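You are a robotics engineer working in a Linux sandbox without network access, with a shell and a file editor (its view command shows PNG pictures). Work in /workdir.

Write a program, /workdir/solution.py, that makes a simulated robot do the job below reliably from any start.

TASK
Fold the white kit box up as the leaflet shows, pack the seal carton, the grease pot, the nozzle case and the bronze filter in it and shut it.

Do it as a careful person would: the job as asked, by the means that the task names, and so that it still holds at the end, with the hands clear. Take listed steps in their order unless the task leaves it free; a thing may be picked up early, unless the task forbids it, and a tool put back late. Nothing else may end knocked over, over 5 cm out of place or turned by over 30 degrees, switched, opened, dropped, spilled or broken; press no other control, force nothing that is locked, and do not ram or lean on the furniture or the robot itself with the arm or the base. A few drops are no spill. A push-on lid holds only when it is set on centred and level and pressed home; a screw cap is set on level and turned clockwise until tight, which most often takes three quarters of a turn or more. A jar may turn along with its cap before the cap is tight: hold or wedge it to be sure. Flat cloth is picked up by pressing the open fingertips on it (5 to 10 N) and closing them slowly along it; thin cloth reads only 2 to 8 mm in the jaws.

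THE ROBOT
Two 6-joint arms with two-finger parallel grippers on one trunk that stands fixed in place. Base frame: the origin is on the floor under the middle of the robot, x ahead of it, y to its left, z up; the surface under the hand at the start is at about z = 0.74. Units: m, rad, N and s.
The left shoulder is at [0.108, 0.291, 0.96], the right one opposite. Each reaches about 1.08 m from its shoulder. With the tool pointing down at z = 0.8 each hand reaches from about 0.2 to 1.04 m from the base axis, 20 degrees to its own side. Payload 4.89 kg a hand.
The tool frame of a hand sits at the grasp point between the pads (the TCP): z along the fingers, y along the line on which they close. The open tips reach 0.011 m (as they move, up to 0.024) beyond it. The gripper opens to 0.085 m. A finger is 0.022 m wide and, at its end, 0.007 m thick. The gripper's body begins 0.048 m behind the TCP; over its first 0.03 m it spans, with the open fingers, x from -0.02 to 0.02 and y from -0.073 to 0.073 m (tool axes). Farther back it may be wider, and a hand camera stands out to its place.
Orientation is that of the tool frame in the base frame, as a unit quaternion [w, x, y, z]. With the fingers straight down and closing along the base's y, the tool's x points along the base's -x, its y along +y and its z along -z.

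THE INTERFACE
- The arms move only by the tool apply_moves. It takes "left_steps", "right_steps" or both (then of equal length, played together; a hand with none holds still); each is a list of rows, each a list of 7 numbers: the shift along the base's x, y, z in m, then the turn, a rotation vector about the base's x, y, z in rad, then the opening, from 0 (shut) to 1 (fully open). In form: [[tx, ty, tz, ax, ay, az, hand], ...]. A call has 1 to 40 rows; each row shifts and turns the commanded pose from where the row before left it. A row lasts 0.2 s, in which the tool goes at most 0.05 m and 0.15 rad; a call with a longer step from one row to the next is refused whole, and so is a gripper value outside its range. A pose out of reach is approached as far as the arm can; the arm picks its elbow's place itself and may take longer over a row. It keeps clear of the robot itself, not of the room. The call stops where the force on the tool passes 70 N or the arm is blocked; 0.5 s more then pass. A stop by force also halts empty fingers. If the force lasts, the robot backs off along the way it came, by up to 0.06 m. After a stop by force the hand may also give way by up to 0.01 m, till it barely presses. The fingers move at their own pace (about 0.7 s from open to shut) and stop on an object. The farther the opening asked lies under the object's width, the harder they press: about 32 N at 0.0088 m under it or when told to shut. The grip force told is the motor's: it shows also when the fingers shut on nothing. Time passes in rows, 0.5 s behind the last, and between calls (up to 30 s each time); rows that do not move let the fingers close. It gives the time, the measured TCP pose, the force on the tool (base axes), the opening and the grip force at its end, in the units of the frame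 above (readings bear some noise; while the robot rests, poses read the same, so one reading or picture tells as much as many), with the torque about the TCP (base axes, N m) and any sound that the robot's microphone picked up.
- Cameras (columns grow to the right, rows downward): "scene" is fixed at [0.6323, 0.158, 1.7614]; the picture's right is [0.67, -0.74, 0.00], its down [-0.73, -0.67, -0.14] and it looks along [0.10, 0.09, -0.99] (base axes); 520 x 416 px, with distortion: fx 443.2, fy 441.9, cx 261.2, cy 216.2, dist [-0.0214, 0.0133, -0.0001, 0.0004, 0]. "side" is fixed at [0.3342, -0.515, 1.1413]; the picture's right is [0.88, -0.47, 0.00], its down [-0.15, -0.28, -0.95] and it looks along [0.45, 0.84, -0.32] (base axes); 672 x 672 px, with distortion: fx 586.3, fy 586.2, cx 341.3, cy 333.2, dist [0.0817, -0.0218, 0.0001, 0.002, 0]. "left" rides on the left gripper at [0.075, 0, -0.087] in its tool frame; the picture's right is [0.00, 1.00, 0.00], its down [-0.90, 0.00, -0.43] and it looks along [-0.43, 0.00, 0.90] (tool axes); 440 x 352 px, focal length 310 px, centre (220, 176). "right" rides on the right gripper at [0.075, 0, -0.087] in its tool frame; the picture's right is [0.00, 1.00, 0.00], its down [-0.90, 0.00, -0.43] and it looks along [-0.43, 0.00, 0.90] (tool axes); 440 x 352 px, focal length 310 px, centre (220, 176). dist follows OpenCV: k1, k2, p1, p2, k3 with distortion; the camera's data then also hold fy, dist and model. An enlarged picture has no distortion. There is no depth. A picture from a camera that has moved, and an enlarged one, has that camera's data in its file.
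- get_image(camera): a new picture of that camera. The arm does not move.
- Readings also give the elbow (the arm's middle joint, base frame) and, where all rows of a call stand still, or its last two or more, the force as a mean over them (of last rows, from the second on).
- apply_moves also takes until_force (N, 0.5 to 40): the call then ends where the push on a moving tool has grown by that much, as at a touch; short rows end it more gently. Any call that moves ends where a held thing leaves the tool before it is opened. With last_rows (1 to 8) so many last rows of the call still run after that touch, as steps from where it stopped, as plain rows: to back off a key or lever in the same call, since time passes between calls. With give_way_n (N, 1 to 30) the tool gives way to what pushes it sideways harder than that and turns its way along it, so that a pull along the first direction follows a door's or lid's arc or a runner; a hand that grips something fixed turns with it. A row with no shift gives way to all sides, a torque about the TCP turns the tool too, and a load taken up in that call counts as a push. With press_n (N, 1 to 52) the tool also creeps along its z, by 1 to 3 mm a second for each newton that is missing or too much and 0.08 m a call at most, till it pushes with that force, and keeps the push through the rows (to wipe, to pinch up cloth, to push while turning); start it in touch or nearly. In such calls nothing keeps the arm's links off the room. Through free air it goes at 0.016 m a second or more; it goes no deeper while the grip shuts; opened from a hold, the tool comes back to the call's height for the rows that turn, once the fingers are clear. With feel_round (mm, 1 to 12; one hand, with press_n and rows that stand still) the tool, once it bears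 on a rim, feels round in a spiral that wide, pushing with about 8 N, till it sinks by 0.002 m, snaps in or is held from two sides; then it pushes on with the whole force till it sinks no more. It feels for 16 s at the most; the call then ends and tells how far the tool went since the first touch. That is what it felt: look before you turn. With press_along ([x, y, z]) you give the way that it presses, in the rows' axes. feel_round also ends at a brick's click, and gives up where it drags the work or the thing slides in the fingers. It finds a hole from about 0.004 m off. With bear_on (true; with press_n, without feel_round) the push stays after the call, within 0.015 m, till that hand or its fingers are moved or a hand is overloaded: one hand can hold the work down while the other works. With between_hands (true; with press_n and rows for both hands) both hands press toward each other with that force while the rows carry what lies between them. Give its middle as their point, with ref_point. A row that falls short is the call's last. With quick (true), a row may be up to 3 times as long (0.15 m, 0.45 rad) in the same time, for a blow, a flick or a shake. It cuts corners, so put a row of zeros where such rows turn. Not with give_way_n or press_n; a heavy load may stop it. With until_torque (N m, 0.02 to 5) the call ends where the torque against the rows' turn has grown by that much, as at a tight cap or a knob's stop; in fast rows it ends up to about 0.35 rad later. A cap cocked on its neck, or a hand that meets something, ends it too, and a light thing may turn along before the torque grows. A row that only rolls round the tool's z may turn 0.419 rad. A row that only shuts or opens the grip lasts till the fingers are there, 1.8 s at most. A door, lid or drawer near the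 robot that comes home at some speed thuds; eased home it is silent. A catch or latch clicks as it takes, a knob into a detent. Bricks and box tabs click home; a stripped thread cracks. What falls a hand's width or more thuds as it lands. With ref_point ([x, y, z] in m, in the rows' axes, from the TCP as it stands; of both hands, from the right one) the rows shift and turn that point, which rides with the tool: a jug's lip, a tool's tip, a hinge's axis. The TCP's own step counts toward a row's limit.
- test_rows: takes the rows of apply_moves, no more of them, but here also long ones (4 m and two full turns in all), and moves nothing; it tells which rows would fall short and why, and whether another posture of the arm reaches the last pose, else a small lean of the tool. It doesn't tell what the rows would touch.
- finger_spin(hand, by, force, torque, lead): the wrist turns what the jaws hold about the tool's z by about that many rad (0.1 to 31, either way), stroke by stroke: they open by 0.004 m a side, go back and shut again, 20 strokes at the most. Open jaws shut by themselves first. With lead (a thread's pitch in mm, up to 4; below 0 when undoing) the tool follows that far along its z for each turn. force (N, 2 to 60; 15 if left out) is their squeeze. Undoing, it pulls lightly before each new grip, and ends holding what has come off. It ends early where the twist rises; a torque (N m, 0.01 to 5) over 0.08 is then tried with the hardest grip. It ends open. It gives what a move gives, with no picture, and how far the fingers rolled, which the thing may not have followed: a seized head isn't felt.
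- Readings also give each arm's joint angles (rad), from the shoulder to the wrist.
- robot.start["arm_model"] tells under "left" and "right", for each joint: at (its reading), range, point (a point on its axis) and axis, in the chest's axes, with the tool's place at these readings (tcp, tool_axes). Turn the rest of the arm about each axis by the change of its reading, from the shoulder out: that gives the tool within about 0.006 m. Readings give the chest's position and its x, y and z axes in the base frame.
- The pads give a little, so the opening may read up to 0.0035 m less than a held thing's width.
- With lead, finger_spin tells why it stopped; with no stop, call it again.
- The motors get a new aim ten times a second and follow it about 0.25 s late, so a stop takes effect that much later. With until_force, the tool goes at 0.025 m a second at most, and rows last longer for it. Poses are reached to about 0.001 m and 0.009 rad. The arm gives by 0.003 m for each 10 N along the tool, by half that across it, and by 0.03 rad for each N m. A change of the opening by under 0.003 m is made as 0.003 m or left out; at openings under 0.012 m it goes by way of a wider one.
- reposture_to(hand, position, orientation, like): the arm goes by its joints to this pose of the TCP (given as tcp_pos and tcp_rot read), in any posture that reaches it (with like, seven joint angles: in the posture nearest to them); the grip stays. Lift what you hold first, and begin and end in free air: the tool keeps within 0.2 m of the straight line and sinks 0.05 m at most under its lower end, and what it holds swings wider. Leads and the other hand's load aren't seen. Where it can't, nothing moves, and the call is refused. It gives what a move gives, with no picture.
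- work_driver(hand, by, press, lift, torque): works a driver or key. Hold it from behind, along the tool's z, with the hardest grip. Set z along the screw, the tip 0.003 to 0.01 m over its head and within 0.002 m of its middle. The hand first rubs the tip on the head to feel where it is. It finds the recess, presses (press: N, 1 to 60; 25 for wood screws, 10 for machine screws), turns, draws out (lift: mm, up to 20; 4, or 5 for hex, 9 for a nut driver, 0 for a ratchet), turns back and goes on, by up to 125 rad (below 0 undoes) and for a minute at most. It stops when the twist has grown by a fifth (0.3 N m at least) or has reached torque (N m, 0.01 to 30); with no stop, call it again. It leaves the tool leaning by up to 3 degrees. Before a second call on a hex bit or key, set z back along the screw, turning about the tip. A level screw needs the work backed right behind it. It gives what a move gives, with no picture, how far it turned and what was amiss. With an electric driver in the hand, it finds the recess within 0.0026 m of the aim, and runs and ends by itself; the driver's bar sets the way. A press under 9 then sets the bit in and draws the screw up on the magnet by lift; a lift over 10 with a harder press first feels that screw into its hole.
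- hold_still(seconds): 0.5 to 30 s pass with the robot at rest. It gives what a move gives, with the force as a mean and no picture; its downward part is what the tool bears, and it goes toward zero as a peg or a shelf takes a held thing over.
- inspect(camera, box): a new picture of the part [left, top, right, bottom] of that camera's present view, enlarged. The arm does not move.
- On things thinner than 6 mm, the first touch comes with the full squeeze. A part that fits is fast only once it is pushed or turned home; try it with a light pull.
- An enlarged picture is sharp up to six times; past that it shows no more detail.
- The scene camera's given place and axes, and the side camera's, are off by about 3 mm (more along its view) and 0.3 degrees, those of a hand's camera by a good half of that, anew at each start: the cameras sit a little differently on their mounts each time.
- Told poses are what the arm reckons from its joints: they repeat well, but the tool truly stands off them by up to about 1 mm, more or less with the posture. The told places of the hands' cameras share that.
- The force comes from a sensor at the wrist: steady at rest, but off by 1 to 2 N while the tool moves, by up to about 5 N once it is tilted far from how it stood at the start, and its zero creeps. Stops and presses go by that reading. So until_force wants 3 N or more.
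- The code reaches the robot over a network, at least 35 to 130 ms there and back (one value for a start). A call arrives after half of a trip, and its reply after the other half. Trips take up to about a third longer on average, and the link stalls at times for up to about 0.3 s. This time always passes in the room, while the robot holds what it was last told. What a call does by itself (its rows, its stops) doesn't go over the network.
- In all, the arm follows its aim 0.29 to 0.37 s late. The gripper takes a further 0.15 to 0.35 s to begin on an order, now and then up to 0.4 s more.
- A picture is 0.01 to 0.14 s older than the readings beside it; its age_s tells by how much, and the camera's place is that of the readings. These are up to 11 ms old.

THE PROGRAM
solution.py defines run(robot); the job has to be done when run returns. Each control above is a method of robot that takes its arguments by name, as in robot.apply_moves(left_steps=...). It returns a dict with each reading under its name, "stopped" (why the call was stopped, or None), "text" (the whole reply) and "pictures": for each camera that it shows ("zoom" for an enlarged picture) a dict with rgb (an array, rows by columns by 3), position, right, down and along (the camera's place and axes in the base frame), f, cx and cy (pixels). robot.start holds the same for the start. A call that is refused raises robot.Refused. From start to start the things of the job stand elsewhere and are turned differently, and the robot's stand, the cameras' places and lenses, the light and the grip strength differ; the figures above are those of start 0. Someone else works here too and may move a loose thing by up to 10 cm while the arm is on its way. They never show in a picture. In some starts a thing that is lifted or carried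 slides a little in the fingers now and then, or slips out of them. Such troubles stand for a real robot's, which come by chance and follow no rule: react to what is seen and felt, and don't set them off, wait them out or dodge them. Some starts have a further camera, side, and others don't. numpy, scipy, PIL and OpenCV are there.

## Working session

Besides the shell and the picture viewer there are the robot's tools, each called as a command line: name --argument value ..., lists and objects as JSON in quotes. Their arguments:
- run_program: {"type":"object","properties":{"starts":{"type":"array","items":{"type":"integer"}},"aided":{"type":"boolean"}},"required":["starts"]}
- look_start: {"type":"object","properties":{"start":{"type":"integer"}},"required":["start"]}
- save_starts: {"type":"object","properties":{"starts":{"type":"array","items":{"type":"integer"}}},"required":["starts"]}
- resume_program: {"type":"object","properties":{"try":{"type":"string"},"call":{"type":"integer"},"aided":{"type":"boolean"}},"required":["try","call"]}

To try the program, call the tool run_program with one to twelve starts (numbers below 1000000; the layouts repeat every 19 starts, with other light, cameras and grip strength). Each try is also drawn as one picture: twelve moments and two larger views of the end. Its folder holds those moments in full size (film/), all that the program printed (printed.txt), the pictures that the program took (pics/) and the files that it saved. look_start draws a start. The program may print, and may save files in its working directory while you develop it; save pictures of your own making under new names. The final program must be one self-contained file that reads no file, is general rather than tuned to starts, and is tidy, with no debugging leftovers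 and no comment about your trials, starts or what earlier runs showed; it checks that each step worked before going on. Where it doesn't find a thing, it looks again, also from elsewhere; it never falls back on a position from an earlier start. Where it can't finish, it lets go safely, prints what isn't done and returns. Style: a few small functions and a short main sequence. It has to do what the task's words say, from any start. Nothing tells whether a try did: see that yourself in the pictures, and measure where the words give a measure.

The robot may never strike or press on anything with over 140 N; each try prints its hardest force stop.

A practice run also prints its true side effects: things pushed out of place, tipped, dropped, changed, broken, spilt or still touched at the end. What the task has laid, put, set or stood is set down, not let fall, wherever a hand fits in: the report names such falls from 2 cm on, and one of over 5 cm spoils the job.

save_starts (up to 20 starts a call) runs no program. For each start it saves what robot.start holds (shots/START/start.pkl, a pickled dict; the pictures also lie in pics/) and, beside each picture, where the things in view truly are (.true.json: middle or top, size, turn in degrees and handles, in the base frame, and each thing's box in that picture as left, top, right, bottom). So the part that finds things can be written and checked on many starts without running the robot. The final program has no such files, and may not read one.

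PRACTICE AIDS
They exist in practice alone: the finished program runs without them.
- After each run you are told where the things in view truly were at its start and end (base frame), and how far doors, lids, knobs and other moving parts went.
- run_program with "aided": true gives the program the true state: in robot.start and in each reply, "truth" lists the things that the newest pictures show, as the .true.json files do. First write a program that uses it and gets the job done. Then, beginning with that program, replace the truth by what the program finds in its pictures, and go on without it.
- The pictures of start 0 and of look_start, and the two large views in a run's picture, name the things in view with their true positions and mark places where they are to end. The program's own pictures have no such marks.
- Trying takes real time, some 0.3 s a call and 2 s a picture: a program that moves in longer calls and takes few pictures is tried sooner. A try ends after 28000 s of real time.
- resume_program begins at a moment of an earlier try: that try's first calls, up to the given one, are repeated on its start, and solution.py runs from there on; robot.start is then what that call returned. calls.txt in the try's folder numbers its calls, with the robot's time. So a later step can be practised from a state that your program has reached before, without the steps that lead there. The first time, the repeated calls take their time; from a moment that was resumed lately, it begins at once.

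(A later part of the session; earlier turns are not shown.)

```bash
cd /workdir; ls; ls runs | tail -30; ls runs/084_start1000 runs/084_start1000/film; cat work/src/p4.py
```

```text
pics
runs
shots
solution.py
start0
work
071_start1001
072_start1001
073_start1003
073_start1004
073_start989
073_start990
073_start991
073_start995
074_start989
075_start989
076_start989
077_start989
078_start989
079_start989
080_start989
081_start989
082_start991
083_start991
084_start1000
084_start1002
084_start1007
084_start1008
084_start1010
084_start1020
084_start1022
084_start992
084_start993
084_start996
084_start997
084_start998
runs/084_start1000:
calls.txt
film
film.png
pics
printed.txt
solution.py

runs/084_start1000/film:
00_0s.png
01_27s.png
02_66s.png
03_95s.png
04_122s.png
05_180s.png
06_230s.png
07_339s.png
08_429s.png
09_536s.png
10_641s.png
11_662s.png
# ---------------------------------------------------------------- folding

def underside(angle, radius):
    """A point (out, up) from a crease on the outer face of its flap."""
    return radius * unit(angle) + 1.5 * unit(angle - 90) + [0, 1.5]


def push(job, hand, flap, cam, points, step=10, roll=0):
    """Lead the near lower edge of the upright closed fingers through points (out, up) from a crease."""
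    half = 6.5 if cam else 11
    job.arms.move({hand: [flap.tip(out + half, 0, up, cam, roll=roll) for out, up in points]}, step=step)


def peel(job, hand, flap, cam, length, bite=18, to=52, overhang=False):
    """Raise a flat flap: press the fingers' back against its edge, and swing the edge up by friction.

    The fingertips rest on the table. Beside a flap that overhangs it they go lower, where they are thicker.
    """
    arms = job.arms
    flap = flap.sub(7 * overhang, 0)
    push(job, hand, flap, cam, [(length + 8, 20)], step=40)
    zero = arms.force(hand)

    def pressure():
        return flap.turn.inv().apply(arms.force(hand) - zero)[0]

    touched = arms.lower(hand, flap.tip(length + 14.5, 0, -14, cam))
    level = flap.local(arms.tips(hand))[2] - 0.8
    require((touched or overhang) and level < 2, "a fingertip did not land beside the flap")
    out = length - 3
    for _ in range(5):
        push(job, hand, flap, cam, [(out, level)], step=3)
        if pressure() > bite - 2:
            break
        out -= min(5, (bite - pressure()) / 2.5)
    edge = flap.local(arms.tips(hand))[0] - 6.5
    if edge > length - 7:  # else the flap was off the table already
        require(pressure() > bite - 4 and edge < length + 7, "the flap's edge is not felt")
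        inward, low = edge - out, level
        for angle in to * np.array([0.04, 0.1, 0.18, 0.3, 0.45, 0.62, 0.8, 1]):
            out, level = edge * unit(angle) + [-inward, low]
            push(job, hand, flap, cam, [(out, level)], step=4)
            require(pressure() > 1.5 or angle > 25, "the flap slipped off the fingers")
            inward += max(0, (bite - 2) * (1 - angle / to) - pressure()) / 2.5
    push(job, hand, flap, cam, [(length + 10, level), (length + 10, max(level, 30))])


def take_hold(job, hand, hover, holder):
    """Bring a hand to its hover pose, and hold the card down with the other."""
    job.arms.travel({hand: hover, OTHER[hand]: raised(holder, HIGH)})
    hold_down(job, OTHER[hand], holder)


def side_up(job, hand):
    look_across(job, hand, 40, hand + " side")
    return job.angle(hand + " side") > 82


def fold_side(job, hand):
    """Card springs back, so the side is bent nearly flat and held there a while."""
    s, flap = SIGN[hand], job.box.sub(0, 86.5 * SIGN[hand], 90 * SIGN[hand])
    take_hold(job, hand, flap.tip(60, 0, 90, 90 * s), job.box.tip(0, -43 * s, 5, -90 * s, 17, gap=42))
    if job.angle(hand + " side") < 65:
        peel(job, hand, flap, 90 * s, 43.5)
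    push(job, hand, flap, 0, [(54, 34), (54, 12)], step=40)
    push(job, hand, flap, 0, [(28, 14)] + [underside(a, 33) for a in (60, 75, 90, 105, 120, 135, 145, 158)])
    job.arms.wait(10)
    push(job, hand, flap, 0, [underside(a, 33) for a in (140, 120, 100, 80, 60)] + [(30, 30)])
    job.angles.update({hand + " side": 90, hand + " front ear": -20, hand + " back ear": -20})
    lift(job, *HANDS)


def ears_in(job, hand):
    look_across(job, hand, -90, hand + " front ear")
    look_across(job, hand, 60, hand + " side", hand + " back ear")
    return min(job.angle(hand + " front ear"), job.angle(hand + " back ear")) > 55


def fold_ears(job, hand):
    """Sweep each ear round its crease, rising so that it clears the base's slots, then set the side upright."""
    arms, box, s = job.arms, job.box, SIGN[hand]
    take_hold(job, hand, box.tip(-94, 135 * s, 90, 90 * s), box.tip(0, -43 * s, 5, -90 * s, 17, gap=42))
    for ear, end in ((hand + " front ear", -1), (hand + " back ear", 1)):
        def at(along, inward, z):
            return box.tip(end * (66 + along), s * (86.5 - inward), z, 90 * s)

        def arc(*angles):
            return [at(*38 * unit(a), np.interp(a, [10, 90, 110, 140], [11, 18, 18, 14])) for a in angles]

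        if job.angle(ear) <= 55:
            arms.move({hand: [at(28, -48, 65), at(28, -48, 11)]})
            caught = arms.move({hand: arc(-30, -10, 10, 30, 50, 70, 90, 110, 125)}, step=15, until_force=7)
            require(not caught, "an ear caught on the base")
            arms.move({hand: arc(151, 151)}, step=10)
            arms.move({hand: arc(120, 95, 70, 40) + [at(32, 26, 65)]}, step=30)
            job.angles[ear] = 86
    arms.move({hand: [box.tip(0, 118 * s, z, 90 * s) for z in (65, 25)]})
    arms.move({hand: [box.tip(0, y * s, 25, 90 * s) for y in (96.5, 96.5, 96.5, 118)]}, step=8)
    lift(job, *HANDS)


def front_locked(job):
    look(job, "front wall", eye=FRONT_EYE)
    return job.arms.clicks > 0 and job.angle("front wall") > 80


def roll_front_wall(job):
    """Raise the front flap and curl its inner wall over the ears; it springs half back."""
    arms, box = job.arms, job.box
    peel(job, "right", box.sub(-69, -10, 180), 90, 91.5, bite=11, to=64, overhang=True)
    arms.move({"right": box.tip(-178, -10, 28, -90)})
    arms.move({"right": [box.tip(x, -10, z, -90) for x, z in ((-154, 33), (-140, 48), (-120, 61), (-98, 68))]}, step=12)
    curl = [(-80, 72, 3), (-66, 71, 6), (-54, 66, 10), (-43, 59, 10), (-32, 56, 10), (-23, 55, 10), (-25, 54, 10),
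            (-27, 53, 10), (-29, 52, 10), (-29, 47, 10), (-29, 42, 10), (-30, 36, 10), (-32, 31, 10), (-35, 26, 10),
            (-37, 20, 5), (-40, 16, 0)]
    arms.move({"right": [box.tip(x, -10, z, -90, roll=-tilt) for x, z, tilt in curl]}, step=4)
    arms.wait(4)
    arms.move({"right": [box.tip(x, -10, z, -90, roll=-10) for x, z in ((-25, 25), (-25, 60), (-50, 100))]}, step=10)
    job.angles.update({"front wall": 51, "wall top": 56, "inner wall": 34})


def astride(job, x, z, tilt, gap):
    """The pose that puts the right hand's outer fingertip at x, z and the other one over the base."""
    return job.box.tip(x, -10, z, -90, roll=-tilt, gap=gap, beside=(0, gap / 2))


def squeeze_front_wall(job):
    """Slip the open fingers down over the curled wall, close them on its layers and tell their thickness."""
    arms = job.arms
    arms.move({"right": [astride(job, -106, 90, 25, 68)] * 5 + [astride(job, -106, 30, 25, 68)]}, step=20)
    for way in [(-88, 34, 25, 68), (-72, 38, 25, 55), (-71, 38, 25, 40), (-71, 36, 15, 40), (-71, 30, 10, 39),
                (-71, 22, 6, 37), (-71, 14, 3, 34), (-71, 7, 0, 33)]:
        arms.move({"right": [astride(job, *way)] * 3}, step=8)
    lift(job, "left", height=90)
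    for gap in (27, 22, 17, 11):
        arms.move({"right": [astride(job, -71, 7, 0, gap)] * 4})
    thickness = arms.grip("right", 0)
    arms.move({"right": raised(arms.aim["right"], -4)}, step=2)
    return thickness


def lock_tabs(job):
    """Wipe the inner wall's foot outward and down, so that its tabs find their slots, then press them home."""
    arms, box = job.arms, job.box
    arms.move({"right": [astride(job, x, z, -6, 33) for x, z in ((-85, 16), (-102, 16), (-102, 6), (-85, 10))]}, step=2)
    lift(job, *HANDS, height=80)
    for y in (0, 45, -45):
        arms.travel({"right": [box.tip(-62, y, 70, -90)] * 4, "left": [box.tip(60, 200, HIGH, 90)] * 4})
        arms.move({"right": [box.tip(-62, y, z, -90) for z in (50, 35, 35, 35, 55)]}, step=2)
        if arms.clicks > 1:
            break
    lift(job, "right")


def fold_front_wall(job):
    look(job)
    holder = job.box.tip(22, 5, 8, 45, 30)
    take_hold(job, "right", job.box.tip(-180, -10, 70, -90), holder)
    roll_front_wall(job)
    thickness = squeeze_front_wall(job)
    hold_down(job, "left", holder)
    job.arms.grip("right", 33)
    require(7 < thickness < 12, "the inner wall did not come down")
    job.angles.update(dict.fromkeys(["front wall", "wall top", "inner wall", "left front ear", "right front ear"], 90))
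    lock_tabs(job)


def wing_up(job, hand):
    look_across(job, hand, 110, hand + " wing")
    return job.angle(hand + " wing") > 88


def fold_wing(job, hand):
    """The wing is pressed flat on the lid, from where it springs back to just past upright."""
    arms, s, flap = job.arms, SIGN[hand], job.box.sub(168, 82 * SIGN[hand], 90 * SIGN[hand])
    take_hold(job, hand, flap.tip(52, 0, 70, 90 * s), job.box.tip(168, -45 * s, 5, -90 * s, 17, gap=42))
    again = job.angle(hand + " wing") > 70
    if job.angle(hand + " wing") < 65:
        peel(job, hand, flap, 90 * s, 35.5)
    push(job, hand, flap, 0, [(46, 30), (46, 10)], step=40, roll=8 * s)
    push(job, hand, flap, 0, [(22, 11)] + [underside(a, 25) for a in range(60, 166, 15)], roll=8 * s)
    arms.move({hand: [arms.aim[hand]] * (40 if again else 10)}, press_n=22)
    push(job, hand, flap, 0, [underside(a, 25) for a in range(150, 69, -20)] + [(25, 30), (25, 60)], roll=8 * s)
    job.angles[hand + " wing"] = 95
    lift(job, *HANDS, height=90)


def tuck_up(job):
    look(job, "tuck", eye=(220, 0, 330), cam=315)
    return job.angle("tuck") > 32


def fold_tuck(job):
    """The tuck is creased only lightly: its spring against the front wall is what keeps the lid shut."""
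    flap = job.box.sub(240, 35)
    take_hold(job, "left", flap.tip(48, 0, 65, 90), job.box.tip(185, 10, 8, -135, 30))
    peel(job, "left", flap, 90, 35.5)
    push(job, "left", flap, 90, [(44, 10), (22, 11)] + [underside(a, 25) for a in range(60, 121, 15)])
    push(job, "left", flap, 90, [underside(a, 25) for a in (100, 80, 60)] + [(35, 30), (35, 60)])
    job.angles["tuck"] = 56
    lift(job, *HANDS, height=70)


def lid_up(job):
    look(job, "back wall", "lid")
    return job.angle("back wall") > 25


def raise_lid(job):
    """Take the left wing, and swing the back wall upright by it for a while."""
    arms, box = job.arms, job.box

    def on_wing(wall, slope, gap, back=0):
        x, z = [69, 1.5] + 44 * unit(wall) + 37 * unit(slope) + 14 * unit(slope + 90) + back * unit(slope + 85)
        return box.tip(x, 80.5, z, 180, slope - 20, 4, gap)

    wall, slope = job.angle("back wall"), job.angle("back wall") + job.angle("lid")
    take_hold(job, "left", on_wing(wall, slope, 30, 60), box.tip(20, -4, 8, -135, 25))
    arms.move({"left": on_wing(wall, slope, 30)}, step=20)
    require(arms.grip("left", 0) > 0.5, "the wing is not between the fingers")
    arms.move({"left": [on_wing(a, 0.82 * a, 0) for a in np.linspace(wall, 88, 10)]}, step=6, turn=4)
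    arms.wait(5)
    arms.move({"left": [on_wing(a, 71, 0) for a in (75, 60, 50)]}, step=8, turn=4)
    arms.grip("left", 30)
    arms.move({"left": on_wing(50, 71, 30, 60)})
    job.angles.update({"back wall": 41, "lid": 5})
    lift(job, "right", height=70)
    arms.travel({"right": box.tip(-20, -130, HIGH, -135, 25)})
    lift(job, "left", height=200)


# ---------------------------------------------------------------- shutting

def lid_shut(job):
    if job.angle("back wall") < 70:
        look(job, "back wall", "lid", eye=FRONT_EYE)
        return False
    look(job, "lid", eye=(-40, 220, 280), lean=15)
    return job.angle("lid") > 84


def shut_lid(job):
    """The left hand brings the lid over and pins its crease; the right one steadies the box, then feeds the tuck in."""
    arms, box = job.arms, job.box

    def before(x, z):
        return box.tip(x, -10, z, 180, 30, 10, beside=(-11, 0))

    def behind(x, z, lean=0):
        return box.tip(x, 10, z, 180, -lean, -10, beside=(11, 0))

    def on_crease(slope, deep):
        x, z = [70, 45.5 - deep] + 5 * unit(180 - slope) + 1.5 * unit(90 - slope)
        return box.tip(x, 10, z + 1, 180, -slope, -10)

    arms.travel({"right": [before(-64, 100)] * 2, "left": [box.tip(150, 40, 230, 180, 0, -10), behind(240, 200)]})
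    touch(job, "right", before(-64, 44))
    arms.move({"right": raised(arms.aim["right"], -9), "left": behind(235, 90)})
    arms.move({"left": [behind(*way) for way in [(200, 100), (160, 122), (130, 135), (100, 143), (70, 145), (35, 135),
                                                 (15, 105, 5), (25, 75, 12), (42, 60, 20)]]}, step=10)
    arms.move({"left": [on_crease(22, 0), on_crease(22, 10)]}, step=4)
    job.angles.update({"back wall": 90, "lid": 70})
    arms.move({"right": raised(arms.aim["right"], 12)}, step=4)
    arms.travel({"right": [before(-100, 60), before(-100, 100), before(-76, 100)]})
    arms.move({"right": [before(-64, 83), before(-56, 77), before(-48, 74)]}, step=3)
    arms.move({"right": [before(-47, 68), before(-48, 62), before(-50, 56)],
               "left": [on_crease(slope, 10) for slope in (19, 16, 13)]}, step=2)
    arms.move({"left": on_crease(9, 12)}, step=2, turn=1)
    arms.move({"right": [before(-80, 62), before(-100, 120)]}, step=20)
    arms.move({"left": on_crease(3, 12)}, step=2, turn=1)
    arms.move({"right": [box.tip(-35, -10, z, 180, 30, 10) for z in (100, 70)]})
    arms.move({"right": box.tip(-35, -10, 52, 180, 30, 10)}, step=3)
    arms.move({"left": [raised(arms.aim["left"], 14), box.tip(100, 20, 140, 180, 0, -10)]}, step=10)
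    job.angles.update({"lid": 90, "tuck": 90})
    lift(job, "right")


# ---------------------------------------------------------------- the job

def achieve(job, what, done, act, *args, tries=4):
    """Look, and act until what is seen shows the step done."""
    for tries_left in range(tries, -1, -1):
        try:
            if done(job, *args):
                return
            if tries_left:
                act(job, *args)
        except Setback as trouble:
            print(f"Trouble ({what}): {trouble}.")
            with suppress(Setback):
                let_go(job)
    raise Setback(what)


def run(robot):
    job = Job(robot)
    try:
        achieve(job, "find the table", table_known, feel_table)
        achieve(job, "set the parts aside", parts_aside, set_a_part_aside, tries=9)
        achieve(job, "slide the blank into place", blank_in_place, slide_blank, tries=10)
        achieve(job, "calibrate the camera", calibrated, calibrate)
        for hand in ("right", "left"):
            achieve(job, f"fold the {hand} side up", side_up, fold_side, hand)
        for hand in ("right", "left"):
            achieve(job, f"fold the {hand} ears in", ears_in, fold_ears, hand)
        achieve(job, "lock the front wall", front_locked, fold_front_wall)
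        for hand in ("right", "left"):
            achieve(job, f"fold the {hand} wing up", wing_up, fold_wing, hand)
        achieve(job, "fold the tuck up", tuck_up, fold_tuck)
        achieve(job, "raise the lid", lid_up, raise_lid)
        achieve(job, "pack the parts", parts_packed, pack_a_part, tries=12)
        achieve(job, "shut the lid", lid_shut, shut_lid)
        print("The box is folded, packed and shut.")
    except Setback as trouble:
        print(f"Not done: {trouble}, and all that follows it.")
    with suppress(Setback):
        job.arms.travel(job.rest())
```

```bash
cd /workdir; cat work/src/p3.py
```

```text
# ---------------------------------------------------------------- looking

ROUGH_TABLE = Frame(0, 0, 740)
FRONT_EYE = (-60, -15, 400)  # from here the front wall shows against the table


class Job:
    """The arms, and what is known of the table, the box and the parts."""

    def __init__(self, robot):
        self.arms = Arms(robot)
        self.table = ROUGH_TABLE
        self.front = self.row = self.wood = self.box = None
        self.angles, self.parts, self.offset, self.zoom = {}, {}, np.zeros(3), 1

    def rest(self):
        return {"left": self.table.tip(450, 360, 220, 180), "right": self.table.tip(450, -220, 220, 180)}

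    def angle(self, crease):
        return self.angles.get(crease, 0)


def view(job, hand, x, y, height, cam=90, lean=-25):
    """A picture by a hand's camera from above x, y; it looks straight down at the default lean."""
    pose = job.table.tip(x, y, height, cam, lean, gap=85)
    pose[:3] = job.table.world([x, y, height]) - attitude(pose).apply([75, 0, -87])
    job.arms.travel({**job.rest(), hand: pose})
    picture = job.arms.picture(hand)
    if hand == "right":
        return picture
    offset = Frame(0, 0, 0, cam - 90).world(job.offset) / 1000
    return {**picture, "position": picture["position"] + offset, "f": picture["f"] / job.zoom}


def chart(job, height=480):
    """Look over the whole table, and note where its bare wood and its edges are."""
    pictures = [view(job, hand, 620, y, height) for hand, y in (("right", -110), ("left", 150), ("left", 400))]
    wood = np.max([materials(picture, CHART_X, CHART_Y, job.table.origin[2])["wood"] for picture in pictures], axis=0)
    job.wood = cv2.medianBlur(np.uint8(wood > 0.5), 3)
    require(job.wood.mean() > 0.05, "the table is not in view")
    job.front = CHART_X[job.wood.sum(axis=1) > 60][0]
    job.row = min(CHART_Y[job.wood.sum(axis=0) > 60][-1] - 170, 470)  # farther out, the forearm would meet a wall
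    return pictures


def find_parts(job):
    """Find all four parts; look from lower down and through the scene camera for any that does not show."""
    pictures = chart(job)
    for more in (lambda: [], lambda: chart(job, 380), lambda: [job.arms.picture("scene")]):
        pictures += more()
        found = {part: spot_part(part, pictures, job.table.origin[2]) for part in PARTS}
        missing = [part.name for part, (score, _) in found.items() if score < 0.4]
        if not missing:
            job.parts = {part: place for part, (_, place) in found.items()}
            job.box = job.box or spot_box(pictures, job.angles, job.table.origin[2])
            return
    raise Setback("not found: " + ", ".join(missing))


def look(job, *creases, eye=(55, -15, 400), cam=90, lean=-25):
    """Measure the box's place and some creases, searching for the box if need be. Gives the picture's scale."""
    for shifts in ([(0, 0)], [(0, 0), (0, -10), (0, 10), (-10, 0), (10, 0)]):
        x, y, _ = job.box.world([*eye[:2], 0])
        sight = Sight(view(job, "left", min(x, 720 + 120 * unit(cam)[0]), y, eye[2], cam, lean), job.box, job.front)
        scale_doubt = 4 if job.zoom == 1 else 0.1
        matches = [sight.match(job.box.sub(*shift), job.angles, creases, scale_doubt) for shift in shifts]
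        best = max(matches, key=lambda match: (match.sound, sight.agreement(match.box, match.angles)))
        if best.sound:
            job.box, job.angles = best.box, best.angles
            return best.scale
        job.box = spot_box(chart(job) + [job.arms.picture("scene")], job.angles, job.table.origin[2])
    raise Setback("the box does not look as it should")


def look_across(job, hand, x, *creases):
    """Look at the flaps on one hand's side from the other side, so that they show against the table."""
    look(job, *creases, eye=(x, -50 * SIGN[hand], 380), cam=180 - 90 * SIGN[hand])


def calibrated(job):
    return job.zoom != 1


def calibrate(job):
    """Two opposite views of the blank tell how far the left camera's place and lens are off the told ones."""
    scale = look(job, eye=(55, 15, 400), cam=270)
    opposite = job.box.origin
    job.zoom = (scale + look(job)) / 2
    job.offset = (opposite - job.box.origin) / 2


# ---------------------------------------------------------------- touching

def lift(job, *hands, height=HIGH):
    arms, level = job.arms, job.table.origin[2] + height
    arms.travel({hand: raised(arms.aim[hand], max(level - arms.tips(hand)[2], 10)) for hand in hands}, exact=False)


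def touch(job, hand, pose):
    """Bring a hand down on a surface that it should meet at this pose."""
    job.arms.move({hand: raised(pose, 30)})
    touched = job.arms.lower(hand, raised(pose, -10))
    require(touched and abs(job.arms.aim[hand][2] - pose[2]) < 8, "a fingertip did not land where it should")


def hold_down(job, hand, pose):
    """Press the card to the table at this pose and keep pressing."""
    touch(job, hand, pose)
    job.arms.move({hand: [job.arms.aim[hand]] * 5}, press_n=30, press_along=[0, 0, -1], bear_on=True)


def table_known(job):
    return job.table is not ROUGH_TABLE


def feel_table(job):
    """Find the table's height with a fingertip."""
    chart(job)
    pose = free_spot(job).tip(0, 0, 0, 180)
    job.arms.travel({"left": [raised(pose, HIGH), raised(pose, 40)]})
    require(job.arms.move({"left": raised(pose, -30)}, step=1.2, until_force=4), "the table is not felt")
    job.table = Frame(0, 0, job.arms.tips("left")[2] + 0.3)
    log('   table', job.table.origin, job.front, job.row)
    lift(job, "left")


def let_go(job):
    """Set down and release whatever is held, and take both hands up."""
    arms = job.arms
    for hand in HANDS:
        if arms.gap(hand) > arms.aim[hand][6] + 2:
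            if arms.gap(hand) > 15:
                arms.lower(hand, raised(arms.aim[hand], -80))
            arms.grip(hand, min(arms.gap(hand) + 20, 85))
    lift(job, *HANDS, height=200 if job.angle("back wall") > 20 else HIGH)


# ---------------------------------------------------------------- moving the parts

def free_spot(job):
    """A bare place in the row that runs along the table's left side."""
    room = cv2.distanceTransform(np.uint8(job.wood | (CHART_X < job.front + 6)[:, None]), cv2.DIST_L2, 5) * 2
    room = np.minimum(room[:, np.searchsorted(CHART_Y, job.row)], 62)
    room[(CHART_X < job.front + 50) | (CHART_X > min(job.front + 390, 910))] = 0
    return job.table.sub(CHART_X[room.argmax()], job.row)


def obstacles(job):
    """The cells of the chart where something stands."""
    card = footprint(job.box, job.angles, CHART_X, CHART_Y, lying(job.angles))
    card = cv2.erode(card, square(9)) if job.angle("front wall") > 45 else cv2.dilate(card, square(9))
    return cv2.morphologyEx(np.uint8(~(job.wood | card).astype(bool) & (CHART_X > job.front + 6)[:, None]),
                            cv2.MORPH_OPEN, square(3))


def choose_grasp(job, part, packing):
    """The left hand's camera heading, lean and the width between its pads that best clear the neighbours."""
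    place, blocked, options = job.parts[part], obstacles(job), []
    shoulder = np.array(job.arms.robot.start["arm_model"]["left"]["point"][0][:2]) * 1000
    for turn in range(0, 360, 90 if part.length > part.width else 15):
        cam, width = (place.heading + turn) % 360, part.length if turn % 180 else part.width
        out, along = np.meshgrid(np.arange(width / 2 + 10, 74, 2), np.arange(-18, 19, 3))
        out, along = np.r_[out, -out].ravel(), np.r_[along, along].ravel()
        x, y, _ = place.sub(0, 0, turn).world(np.c_[along, out, 0 * out]).T
        hits = blocked[np.searchsorted(CHART_X[:-1], x), np.searchsorted(CHART_Y[:-1], y)]
        crowding = np.mean(hits * np.where(abs(out) < width / 2 + 22, 40, 10))
        for lean in (0, 20, 35):
            wrist = place.origin[:2] + 262 * np.sin(np.radians(lean)) * unit(cam)
            if 45 <= cam <= 315 and wrist[1] < job.row + 12 and np.linalg.norm(wrist - shoulder) < 880:
                awkward = (width > part.width) * (2 if packing else 0.15) + lean / 200 + abs(cam - 225) / 2000
                options.append((crowding + awkward, cam, lean, width))
    require(options, f"the {part.name} is out of reach")
    log('   grasp', part.name, place.origin[:2], place.heading, [np.round(o, 2).tolist() for o in sorted(options)[:2]])
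    return min(options)[1:]


def carry(job, part, packing=False):
    """Take a part to its berth in the box, or else to the row. It stays as low as it can on the way."""
    arms, place = job.arms, job.parts[part]
    cam, lean, width = choose_grasp(job, part, packing)

    def over(frame, height, heading, gap=width - 8):
        low_corner = 11 * np.sin(np.radians(lean))
        return opened(Frame(*frame.origin).tip(0, 0, 6 + low_corner + height, heading, lean, gap=width), gap)

    wide = min(width + 24, 85)
    arms.travel({"left": [over(place, HIGH, cam, wide), over(place, 50, cam, wide)]})
    score, seen = match_part(part, arms.picture("left"), place, 12)
    log('   hover %.2f' % score, seen.origin[:2] - place.origin[:2], seen.heading - place.heading)
    require(score > 0.3 and abs(wrap(seen.heading - place.heading, 180)) < 15, f"the {part.name} is not where it was")
    require(not arms.lower("left", over(seen, 0, cam, wide)), f"the fingers met something over the {part.name}")
    require(abs(arms.grip("left", width - 8) - width + 1) < 4, f"the {part.name} is not held squarely")

    if packing and width == part.width and lean <= 20:
        goal, turned = job.box.sub(*part.berth), job.box.heading + 180
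    else:
        goal, turned = free_spot(job), 270 if width == part.width else 180
    halt = job.table.sub(goal.origin[0], min(job.box.origin[1] + 150, job.row - 90))
    height = 52 if packing else 30
    low = 30 if seen.origin[1] > halt.origin[1] else height
    arms.move({"left": [over(seen, low, cam), over(halt, low, cam), over(halt, low, turned),
                        over(halt, height, turned), over(goal, height, turned)]}, step=25, laden=True)
    arms.lower("left", over(goal, -8, turned))
    if arms.aim["left"][2] > over(goal, 15, turned)[2]:
        arms.move({"left": [over(goal, height, turned), over(halt, height, turned)]}, step=25)
        raise Setback(f"something is in the way of the {part.name}")
    arms.grip("left", min(width + 14, 85))
    lift(job, "left")


def parts_in_the_way(job):
    return sorted((part for part in PARTS if job.parts[part].origin[1] < job.row - 25),
                  key=lambda part: -job.parts[part].origin[1])


def parts_aside(job):
    find_parts(job)
    return not parts_in_the_way(job)


def set_a_part_aside(job):
    carry(job, parts_in_the_way(job)[0])


def parts_to_pack(job):
    return [part for part in PARTS if np.linalg.norm(job.box.local(job.parts[part].origin)[:2] - part.berth) > 12]


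def parts_packed(job):
    find_parts(job)
    look(job, "back wall", "lid", eye=FRONT_EYE)
    return not parts_to_pack(job)


def pack_a_part(job):
    carry(job, parts_to_pack(job)[0], packing=True)


# ---------------------------------------------------------------- sliding the blank into place

def work_place(job):
    """Where both hands reach all round the box, with its front wall's flap over the table's edge."""
    return job.table.sub(max(job.front + 84, 490), 160)


def blank_in_place(job):
    look(job)
    x, y, _ = work_place(job).local(job.box.origin)
    return abs(x) < 4 and abs(y) < 8 and abs(wrap(job.box.heading)) < 3


def slide_blank(job):
    """Press two fingertips on the blank and slide it. A large turn is made in the middle of the table."""
    arms, start = job.arms, np.array([*job.box.origin[:2], wrap(job.box.heading)])
    if abs(start[2]) < 36:
        error = [*work_place(job).origin[:2], 0] - start
        overshoot = np.clip(error, [-2, -2, -3], [2, 2, 3])  # the fingertips slip a little
        turn, way = error[2], np.linspace(start, start + error + overshoot, 5)
    else:
        turn, middle = np.clip(-start[2], -70, 70), np.array([job.front + 160, job.row - 285])
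        way = [start] + [[*middle - 57 * unit(heading), heading] for heading in start[2] + np.linspace(0, turn, 9)]
    spread = 95 * unit(100 - turn / 2 - start[2])
    paths = {}
    for hand in HANDS:
        spots = [job.table.sub(*place).sub(*([15, 0] + SIGN[hand] * spread), -start[2] - turn / 2) for place in way]
        paths[hand] = np.array([spot.tip(0, 0, 7, 135 * SIGN[hand], 20) for spot in spots])
    arms.travel({hand: raised(paths[hand][0], HIGH) for hand in HANDS})
    for hand in HANDS:
        touch(job, hand, paths[hand][0])
    arms.move({hand: raised(path, arms.aim[hand][2] - 5 - path[0, 2]) for hand, path in paths.items()}, step=12)
    job.box = job.table.sub(*way[-1])
    lift(job, *HANDS)
```

```bash
cd /workdir; cat work/src/p1.py; cat runs/084_start1000/printed.txt; cat work/fin.sh work/mk.sh; ls work/src; cat work/src/res.py; cat work/src/d2.py
```

```text
"""Fold the kit box up, pack the four parts in it and shut it.

Lengths are in mm, angles in degrees and forces in N. The box's frame lies on the table under the
middle of its base, with x toward the lid and y to the left.
"""
import re
from collections import namedtuple
from contextlib import suppress

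import cv2
import numpy as np
from scipy.ndimage import map_coordinates
from scipy.optimize import least_squares
from scipy.spatial.transform import Rotation

HANDS = ("left", "right")
SIGN = {"left": 1, "right": -1}
OTHER = {"left": "right", "right": "left"}
HIGH = 120  # fingertips at this height clear the bottles and the box's walls
WOOD = np.float32([190, 155, 108])  # pictures are balanced so that the table has this colour
CHART_X, CHART_Y = np.arange(250, 1150, 2.0), np.arange(-350, 700, 2.0)  # the area that is searched

# shows_at: the height of the part's colour; berth: its place in the box
Part = namedtuple("Part", "name colour length width bore shows_at berth")
PARTS = [Part("nozzle case", "orange", 62, 26, 0, 9, (-10, -38)),
         Part("bronze filter", "bronze", 29, 29, 17, 21, (42, -38)),
         Part("seal carton", "green", 56, 40, 0, 9, (-14, 34)),
         Part("grease pot", "blue", 38, 38, 0, 17, (39, 34))]


class Setback(Exception):
    """A step did not go as it should."""


def require(condition, complaint):
    if not condition:
        raise Setback(complaint)


# ---------------------------------------------------------------- poses and motion

def unit(angle):
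    return np.array([np.cos(np.radians(angle)), np.sin(np.radians(angle))])


def wrap(angle, period=360):
    return (angle + period / 2) % period - period / 2


def leaning(lean):
    return Rotation.from_rotvec([-lean[1], lean[0], 0], degrees=True)


def attitude(pose):
    """The tool's rotation in a pose [x, y, z, camera heading, lean in x, lean in y, gap]."""
    return leaning(pose[4:6]) * Rotation.from_euler("xz", [180, pose[3]], degrees=True)


def finger_length(gap):
    """How far the fingertips stand beyond the TCP."""
    return np.interp(gap, [0, 21, 42.5, 64, 85], [24.2, 24.4, 22.5, 18.2, 11.1])


class Frame:
    """An upright frame, placed and turned in the base frame."""

    def __init__(self, x, y, z, heading=0):
        self.origin, self.heading = np.array([x, y, z], float), heading
        self.turn = Rotation.from_euler("z", heading, degrees=True)

    def world(self, points):
        return self.origin + self.turn.apply(points)

    def local(self, points):
        return self.turn.inv().apply(points - self.origin)

    def sub(self, x, y, heading=0):
        return Frame(*self.world([x, y, 0]), self.heading + heading)

    def tip(self, x, y, z, cam, lean=0, roll=0, gap=0, beside=(0, 0)):
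        """The pose that puts the fingertips, or a point beside them (tool x, y), at x, y, z.

        The hand's camera stands out toward the heading cam. The hand leans that way by lean,
        and toward cam + 90 by roll.
        """
        tilt = lean * unit(self.heading + cam) + roll * unit(self.heading + cam + 90)
        pose = np.array([*self.world([x, y, z]), (self.heading + cam) % 360, *tilt, gap])
        pose[:3] -= attitude(pose).apply([*beside, finger_length(gap)])
        return pose


def raised(pose, by):
    return pose + [0, 0, by, 0, 0, 0, 0]


def opened(pose, gap):
    return np.append(pose[:6], gap)


def rows_through(poses):
    """The rows of apply_moves that lead from each pose to the next."""
    return [[*map(float, (*(b - a)[:3] / 1000, *(attitude(b) * attitude(a).inv()).as_rotvec(), min(b[6] / 85, 1)))]
            for a, b in zip(poses, poses[1:])]


class Arms:
    """The two arms, moved through absolute poses."""

    def __init__(self, robot):
        self.robot, self.reading, self.clicks = robot, robot.start, 0
        self.aim = {hand: self.measured(hand) for hand in HANDS}

    def gap(self, hand):
        return self.reading[hand + "_finger_gap"] * 1000

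    def force(self, hand):
        return np.array(self.reading[hand + "_ft_force"])

    def measured(self, hand):
        rotation = Rotation.from_quat(np.roll(self.reading[hand + "_tcp_rot"], -1))
        up = rotation.apply([0, 0, -1])
        lean = np.degrees(up[:2] / np.sinc(np.arccos(min(up[2], 1)) / np.pi))
        side = (leaning(lean).inv() * rotation).apply([1, 0, 0])
        cam = np.degrees(np.arctan2(side[1], side[0])) % 360
        return np.array([*np.array(self.reading[hand + "_tcp_pos"]) * 1000, cam, *lean, self.gap(hand)])

    def tips(self, hand):
        pose = self.measured(hand)
        return pose[:3] + attitude(pose).apply([0, 0, finger_length(pose[6])])

    def settle(self, *hands):
        """Take the measured poses as the commanded ones, which holds for unloaded hands."""
        for hand in hands:
            self.aim[hand] = opened(self.measured(hand), self.aim[hand][6])

    def call(self, name, **arguments):
        try:
            self.reading = getattr(self.robot, name)(**arguments)
        except self.robot.Refused as refusal:
            raise Setback(refusal) from refusal
        self.clicks += self.reading["text"].count("click")

    def split(self, paths, step, turn):
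        """Cut the hands' paths into rows of at most step mm and turn degrees."""
        paths = {hand: np.vstack([self.aim[hand], path]) for hand, path in paths.items()}
        legs = np.diff(list(paths.values()), axis=1)
        sizes = np.maximum(np.linalg.norm(legs[..., :3], axis=2) / step, np.linalg.norm(legs[..., 3:6], axis=2) / turn)
        counts = np.maximum(1, np.ceil(sizes.max(axis=0) - 1e-6)).astype(int)
        return {hand: [opened(pose, b[6]) for a, b, count in zip(path, path[1:], counts)
                       for pose in np.linspace(a, b, count + 1)[1:]] for hand, path in paths.items()}

    def move(self, paths, step=40, turn=8, laden=False, exact=True, **options):
        """Play {hand: pose or poses} together; tell whether an until_force ended the move."""
        poses = self.split(paths, step, turn)
        self.call("apply_moves", **options,
                  **{hand + "_steps": rows_through([self.aim[hand], *poses[hand][:40]]) for hand in poses})
        stopped, short, played = self.reading["stopped"], "out of reach" in self.reading["text"], 40
        self.aim.update({hand: poses[hand][:40][-1] for hand in poses})
        if stopped or short or "press_n" in options:
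            self.settle(*poses)
        if stopped and "left the tool" in stopped and not laden:  # the fingers have only come off the card
            stopped, played = None, int(re.search(r"row (\d+)", stopped)[1]) - 1
        require(not (short and exact), "a pose is out of reach")
        touched = bool(stopped) and "until_force" in options and ("changed by" in stopped or "limit" in stopped)
        require(touched or not stopped, stopped)
        rest = {hand: path[played:] for hand, path in poses.items() if path[played:]}
        return touched or (bool(rest) and self.move(rest, step, turn, laden, exact, **options))

    def travel(self, paths, exact=True):
        """Move through free air and come to rest."""
        paths = {hand: np.atleast_2d(path) for hand, path in paths.items()}
        self.move({hand: [*path, path[-1], path[-1]] for hand, path in paths.items()}, exact=exact)
        self.settle(*paths)

    def lower(self, hand, pose):
        """Feel the way to a pose; tell whether something was touched before it."""
        return self.move({hand: pose}, step=2.5, until_force=4)

    def grip(self, hand, gap):
        self.move({hand: [opened(self.aim[hand], gap)] * 2})
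        return self.gap(hand)

    def wait(self, seconds):
        self.call("hold_still", seconds=seconds)

    def picture(self, camera):
        return self.robot.get_image(camera=camera)["pictures"][camera]


Trouble (lock the front wall): the inner wall did not come down.
Trouble (lock the front wall): stopped in row 7 (left hand): the force on the tool passed its limit at 84 N (the readings are from after the stop); the commanded pose is now the measured one.
Trouble (lock the front wall): the box does not look as it should.
Trouble (lock the front wall): the box does not look as it should.
Trouble (lock the front wall): the box does not look as it should.
Not done: lock the front wall, and all that follows it.
#!/bin/bash
cd /workdir/work/src; cat p1.py p2a.py p2b.py p2d.py p3.py p4.py | grep -v "^ *log(" | python3 -c "import sys;print(sys.stdin.read().rstrip())" > /workdir/solution.py
python3 -m py_compile /workdir/solution.py; python3 -m pyflakes /workdir/solution.py 2>/dev/null; rm -rf /workdir/__pycache__; awk 'length>120{print FILENAME": "FNR": "length}' /workdir/solution.py; wc -l /workdir/solution.py
#!/bin/bash
# dev build: program + optional dev snippet + logging wrapper
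cd /workdir/work/src; cat p1.py p2a.py p2b.py p2d.py p3.py p4.py $1 wrap.py > /workdir/solution.py; python3 -m py_compile /workdir/solution.py && python3 -m pyflakes /workdir/solution.py 2>/dev/null | head; rm -rf /workdir/__pycache__
d.py
d1.py
d2.py
p1.py
p2a.py
p2b.py
p2d.py
p3.py
p4.py
res.py
wrap.py
def restore(robot, st):
    job = Job(robot)
    o, job.front, job.row, b, job.angles, job.offset, job.zoom = st
    job.table = Frame(*o); job.box = Frame(*b[0], b[1]); job.offset = np.array(job.offset)
    for h in HANDS:
        if job.arms.aim[h][6] < 3: job.arms.aim[h][6] = 0
    return job


_achieve = achieve
def achieve(job, what, *a, **k):
    log('==', what)
    try: _achieve(job, what, *a, **{**k, 'tries': k.get('tries', 2)})
    finally: _pickle.dump((job.table.origin, job.front, job.row, job.box and (job.box.origin, job.box.heading), job.angles, job.offset, job.zoom), open('state_%d.pkl' % job.arms.robot.n, 'wb'))
    if what == STOP_AFTER: raise Setback('dev stop')
```

View /workdir/runs/084_start1000/film.png

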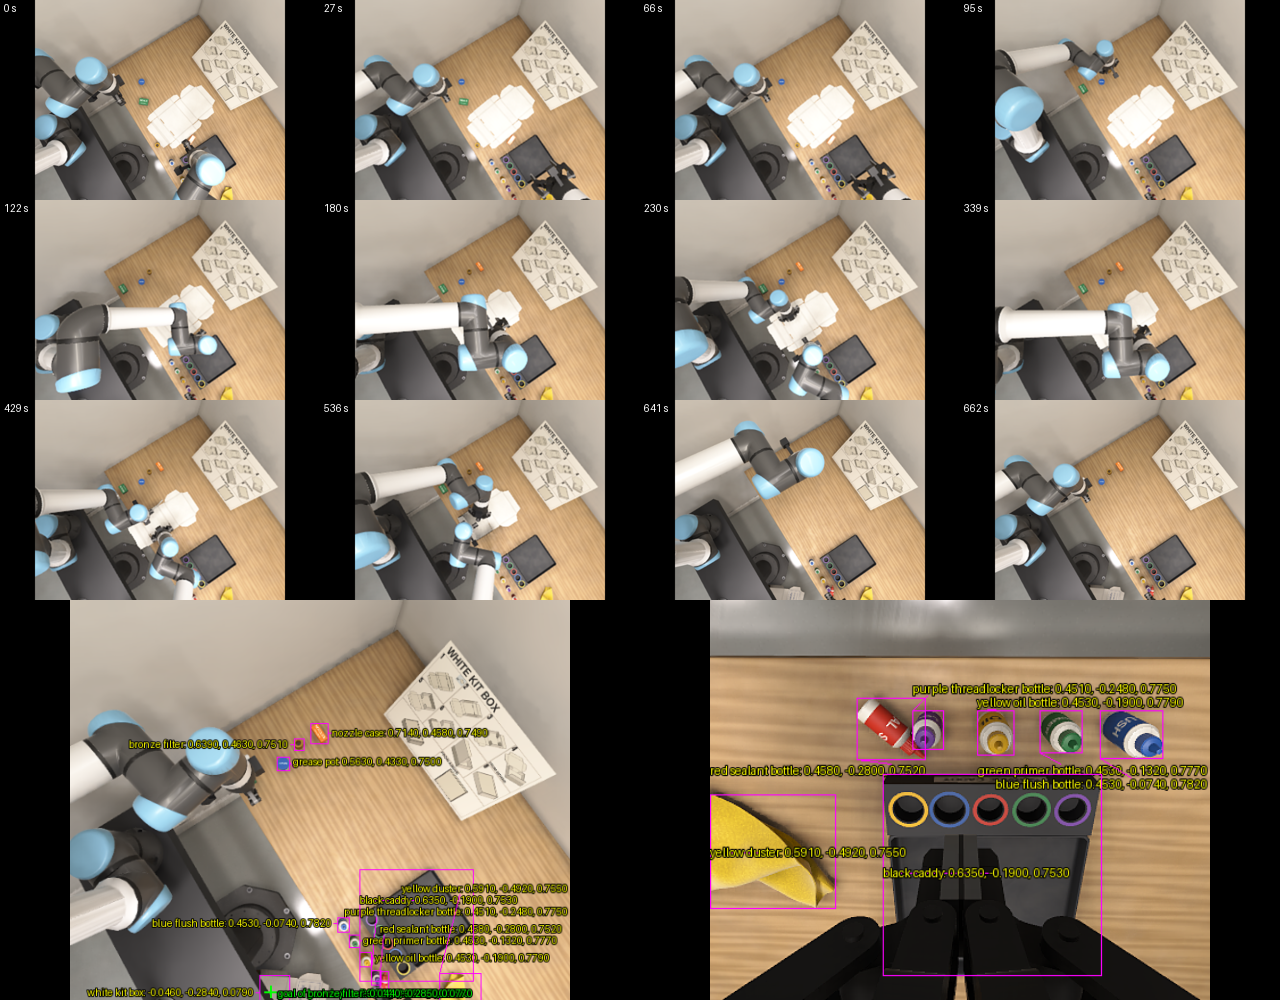

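```bash
cd /workdir; cat work/src/wrap.py work/lg; sed -n 205,275p runs/084_start1000/calls.txt | cut -c1-200; ls runs/084_start1000/pics | tail -30
```

```text
# ======== development wrapper (not part of the final program) ========
import pickle as _pickle, inspect as _inspect, builtins as _b, traceback as _tb
_log = open('log.txt', 'w')
def log(*a): _log.write(' '.join(map(str, a)) + '\n'); _log.flush()
def print(*a): log('PRINT', *a); _b.print(*a)
_SH = {'left front ear':'LFE','right front ear':'RFE','left back ear':'LBE','right back ear':'RBE','left side':'LS','right side':'RS','front wall':'FW','wall top':'WT','inner wall':'IW','back wall':'BW','right lid wing':'RW','left lid wing':'LW','lid flap':'TK','lid':'LID'}
class Spy:
    def __init__(s, robot):
        s.robot, s.start, s.Refused, s.T, s.n, s.pics, s.last = robot, robot.start, robot.Refused, {}, 0, [], {}
        s.note(robot.start)
    def note(s, r):
        for t in r.get('truth', []) or []: s.T[t['name']] = t
    def __getattr__(s, name):
        def call(**kw):
            r = getattr(s.robot, name)(**kw); s.n += 1; s.note(r)
            who = '<'.join([f.function for f in _inspect.stack()[1:10] if f.function not in ('move','picture','call','run','<module>','_run_code','_run_module_code','run_path','call','<lambda>')][:3])
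            out = '%d %.0fs %s' % (s.n, r.get('time_s', 0), who)
            if name in ('get_image', 'inspect'):
                for k, p in r['pictures'].items(): s.pics.append((s.n, who, k, p, {t['name']: t for t in r.get('truth', []) or []}))
                out += ' PIC%d %s' % (len(s.pics) - 1, kw['camera'])
            t = s.T.get('white kit box')
            F = Frame(t['centre'][0] * 1000, t['centre'][1] * 1000, 740, t['yaw'] + 90) if t else Frame(0, 0, 740)
            for h in HANDS:
                if h + '_steps' in kw:
                    R = Rotation.from_quat(np.roll(r[h + '_tcp_rot'], -1)); g = r[h + '_finger_gap'] * 1000
                    out += ' %s(%.0f %.0f %.1f)F(%.0f %.0f %.0f)g%.1f' % (h[0].upper(), *F.local(np.array(r[h + '_tcp_pos']) * 1000 + R.apply([0, 0, finger_length(g)])), *F.turn.inv().apply(r[h + '_ft_force']), g)
            now = {_SH.get(n[14:], n): ('%.1f' if n[14:] in ('wall top','inner wall','front wall') else '%.0f') % x['now'] for n, x in s.T.items() if 'now' in x}
            if t: now['box'] = '(%.0f,%.0f,%.0f,t%.0f)' % (t['centre'][0] * 1000, t['centre'][1] * 1000, wrap(t['yaw'] + 90), t['tilt'])
            for n in ('seal carton', 'grease pot', 'nozzle case', 'bronze filter'):
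                if n in s.T: x = s.T[n]; now[n.split()[1]] = '(%.0f,%.0f,%.0f,y%.0f,t%.0f)' % (*(np.array(x['centre']) * 1000 - [0, 0, 740]), x['yaw'], x['tilt'])
            out += ' | ' + ' '.join('%s=%s' % (k, v) for k, v in now.items() if s.last.get(k, '0').replace('-0', '0') != v.replace('-0', '0')); s.last = now
            if r.get('stopped'): out += ' STOP:' + ('touch' if 'changed by' in r['stopped'] else r['stopped'][:110])
            ex = [l[:160] for l in r.get('text', '').split('\n') if l and not l.startswith(('left_', 'right_', 'time_s', 'chest', 'left joints', 'right joints', 'stop', 'the call', 'picture'))]
            log(out, *(ex if name == 'apply_moves' else []))
            return r
        return call
_run = run
def run(robot):
    spy = Spy(robot)
    try: (dev if 'dev' in globals() else _run)(spy)
    except Exception: print(_tb.format_exc()[-900:])
    _pickle.dump(spy.pics, open('pics.pkl', 'wb'))
#!/bin/bash
# lg RUN [from-pattern] [n lines]
f=$(ls -d /workdir/runs/$1*)/log.txt
grep -v "travel<view\|PIC\|touch<hold\|lower<touch\|travel<take\|travel<lift\|travel<slide\|touch<slide" $f | sed 's/<achieve//g; s/<_run_module_as_main//; s/<fold_front_wall//; s/stopped in row//; s/; the commanded pose.*//' | awk -v p="$2" 'index($0,p){on=1} on' | cut -c1-${W:-150} | head -${3:-60}
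205 490.8 s apply_moves
206 492.6 s apply_moves
207 494.9 s apply_moves
208 495.8 s apply_moves
209 498.3 s apply_moves
210 506.9 s apply_moves
211 511.5 s hold_still
212 514.5 s apply_moves
213 517.1 s apply_moves
214 518.8 s apply_moves
215 520.3 s apply_moves
216 521.7 s apply_moves
217 524.1 s apply_moves
218 525.4 s apply_moves
219 527.0 s apply_moves
220 528.5 s apply_moves
221 529.9 s apply_moves
222 532.2 s apply_moves
223 535.5 s apply_moves
224 537.0 s apply_moves
225 538.6 s apply_moves
226 540.1 s apply_moves
227 541.3 s apply_moves
228 542.4 s apply_moves
229 543.5 s apply_moves
230 547.0 s apply_moves
231 549.4 s apply_moves
232 551.6 s apply_moves
233 553.4 s apply_moves
234 555.2 s apply_moves
235 562.4 s apply_moves
236 563.9 s apply_moves
237 565.3 s apply_moves
238 568.0 s apply_moves
239 568.1 s get_image
240 571.8 s apply_moves
241 571.9 s get_image
242 575.4 s apply_moves
243 575.5 s get_image
244 578.1 s apply_moves
245 578.1 s get_image
246 578.4 s get_image
247 582.5 s apply_moves
248 582.5 s get_image
249 587.6 s apply_moves
250 587.7 s get_image
251 591.2 s apply_moves
252 591.3 s get_image
253 593.8 s apply_moves
254 593.9 s get_image
255 594.1 s get_image
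256 596.0 s apply_moves
257 599.4 s apply_moves
258 599.5 s get_image
259 603.4 s apply_moves
260 603.5 s get_image
261 607.0 s apply_moves
262 607.1 s get_image
263 609.6 s apply_moves
264 609.7 s get_image
265 609.9 s get_image
266 613.8 s apply_moves
267 613.9 s get_image
268 618.9 s apply_moves
269 619.0 s get_image
270 622.6 s apply_moves
271 622.6 s get_image
272 625.2 s apply_moves
273 625.2 s get_image
274 625.4 s get_image
275 627.3 s apply_moves
310_left.json
310_left.png
312_right.json
312_right.png
314_left.json
314_left.png
316_left.json
316_left.png
317_scene.json
317_scene.png
320_left.json
320_left.png
322_right.json
322_right.png
324_left.json
324_left.png
326_left.json
326_left.png
327_scene.json
327_scene.png
329_left.json
329_left.png
331_right.json
331_right.png
333_left.json
333_left.png
335_left.json
335_left.png
336_scene.json
336_scene.png
```

```bash
cd /workdir/work/src; (cat d2.py; echo 'STOP_AFTER = "lock the front wall"') > d.py; ../mk.sh d.py
```

```text
(no output)
```

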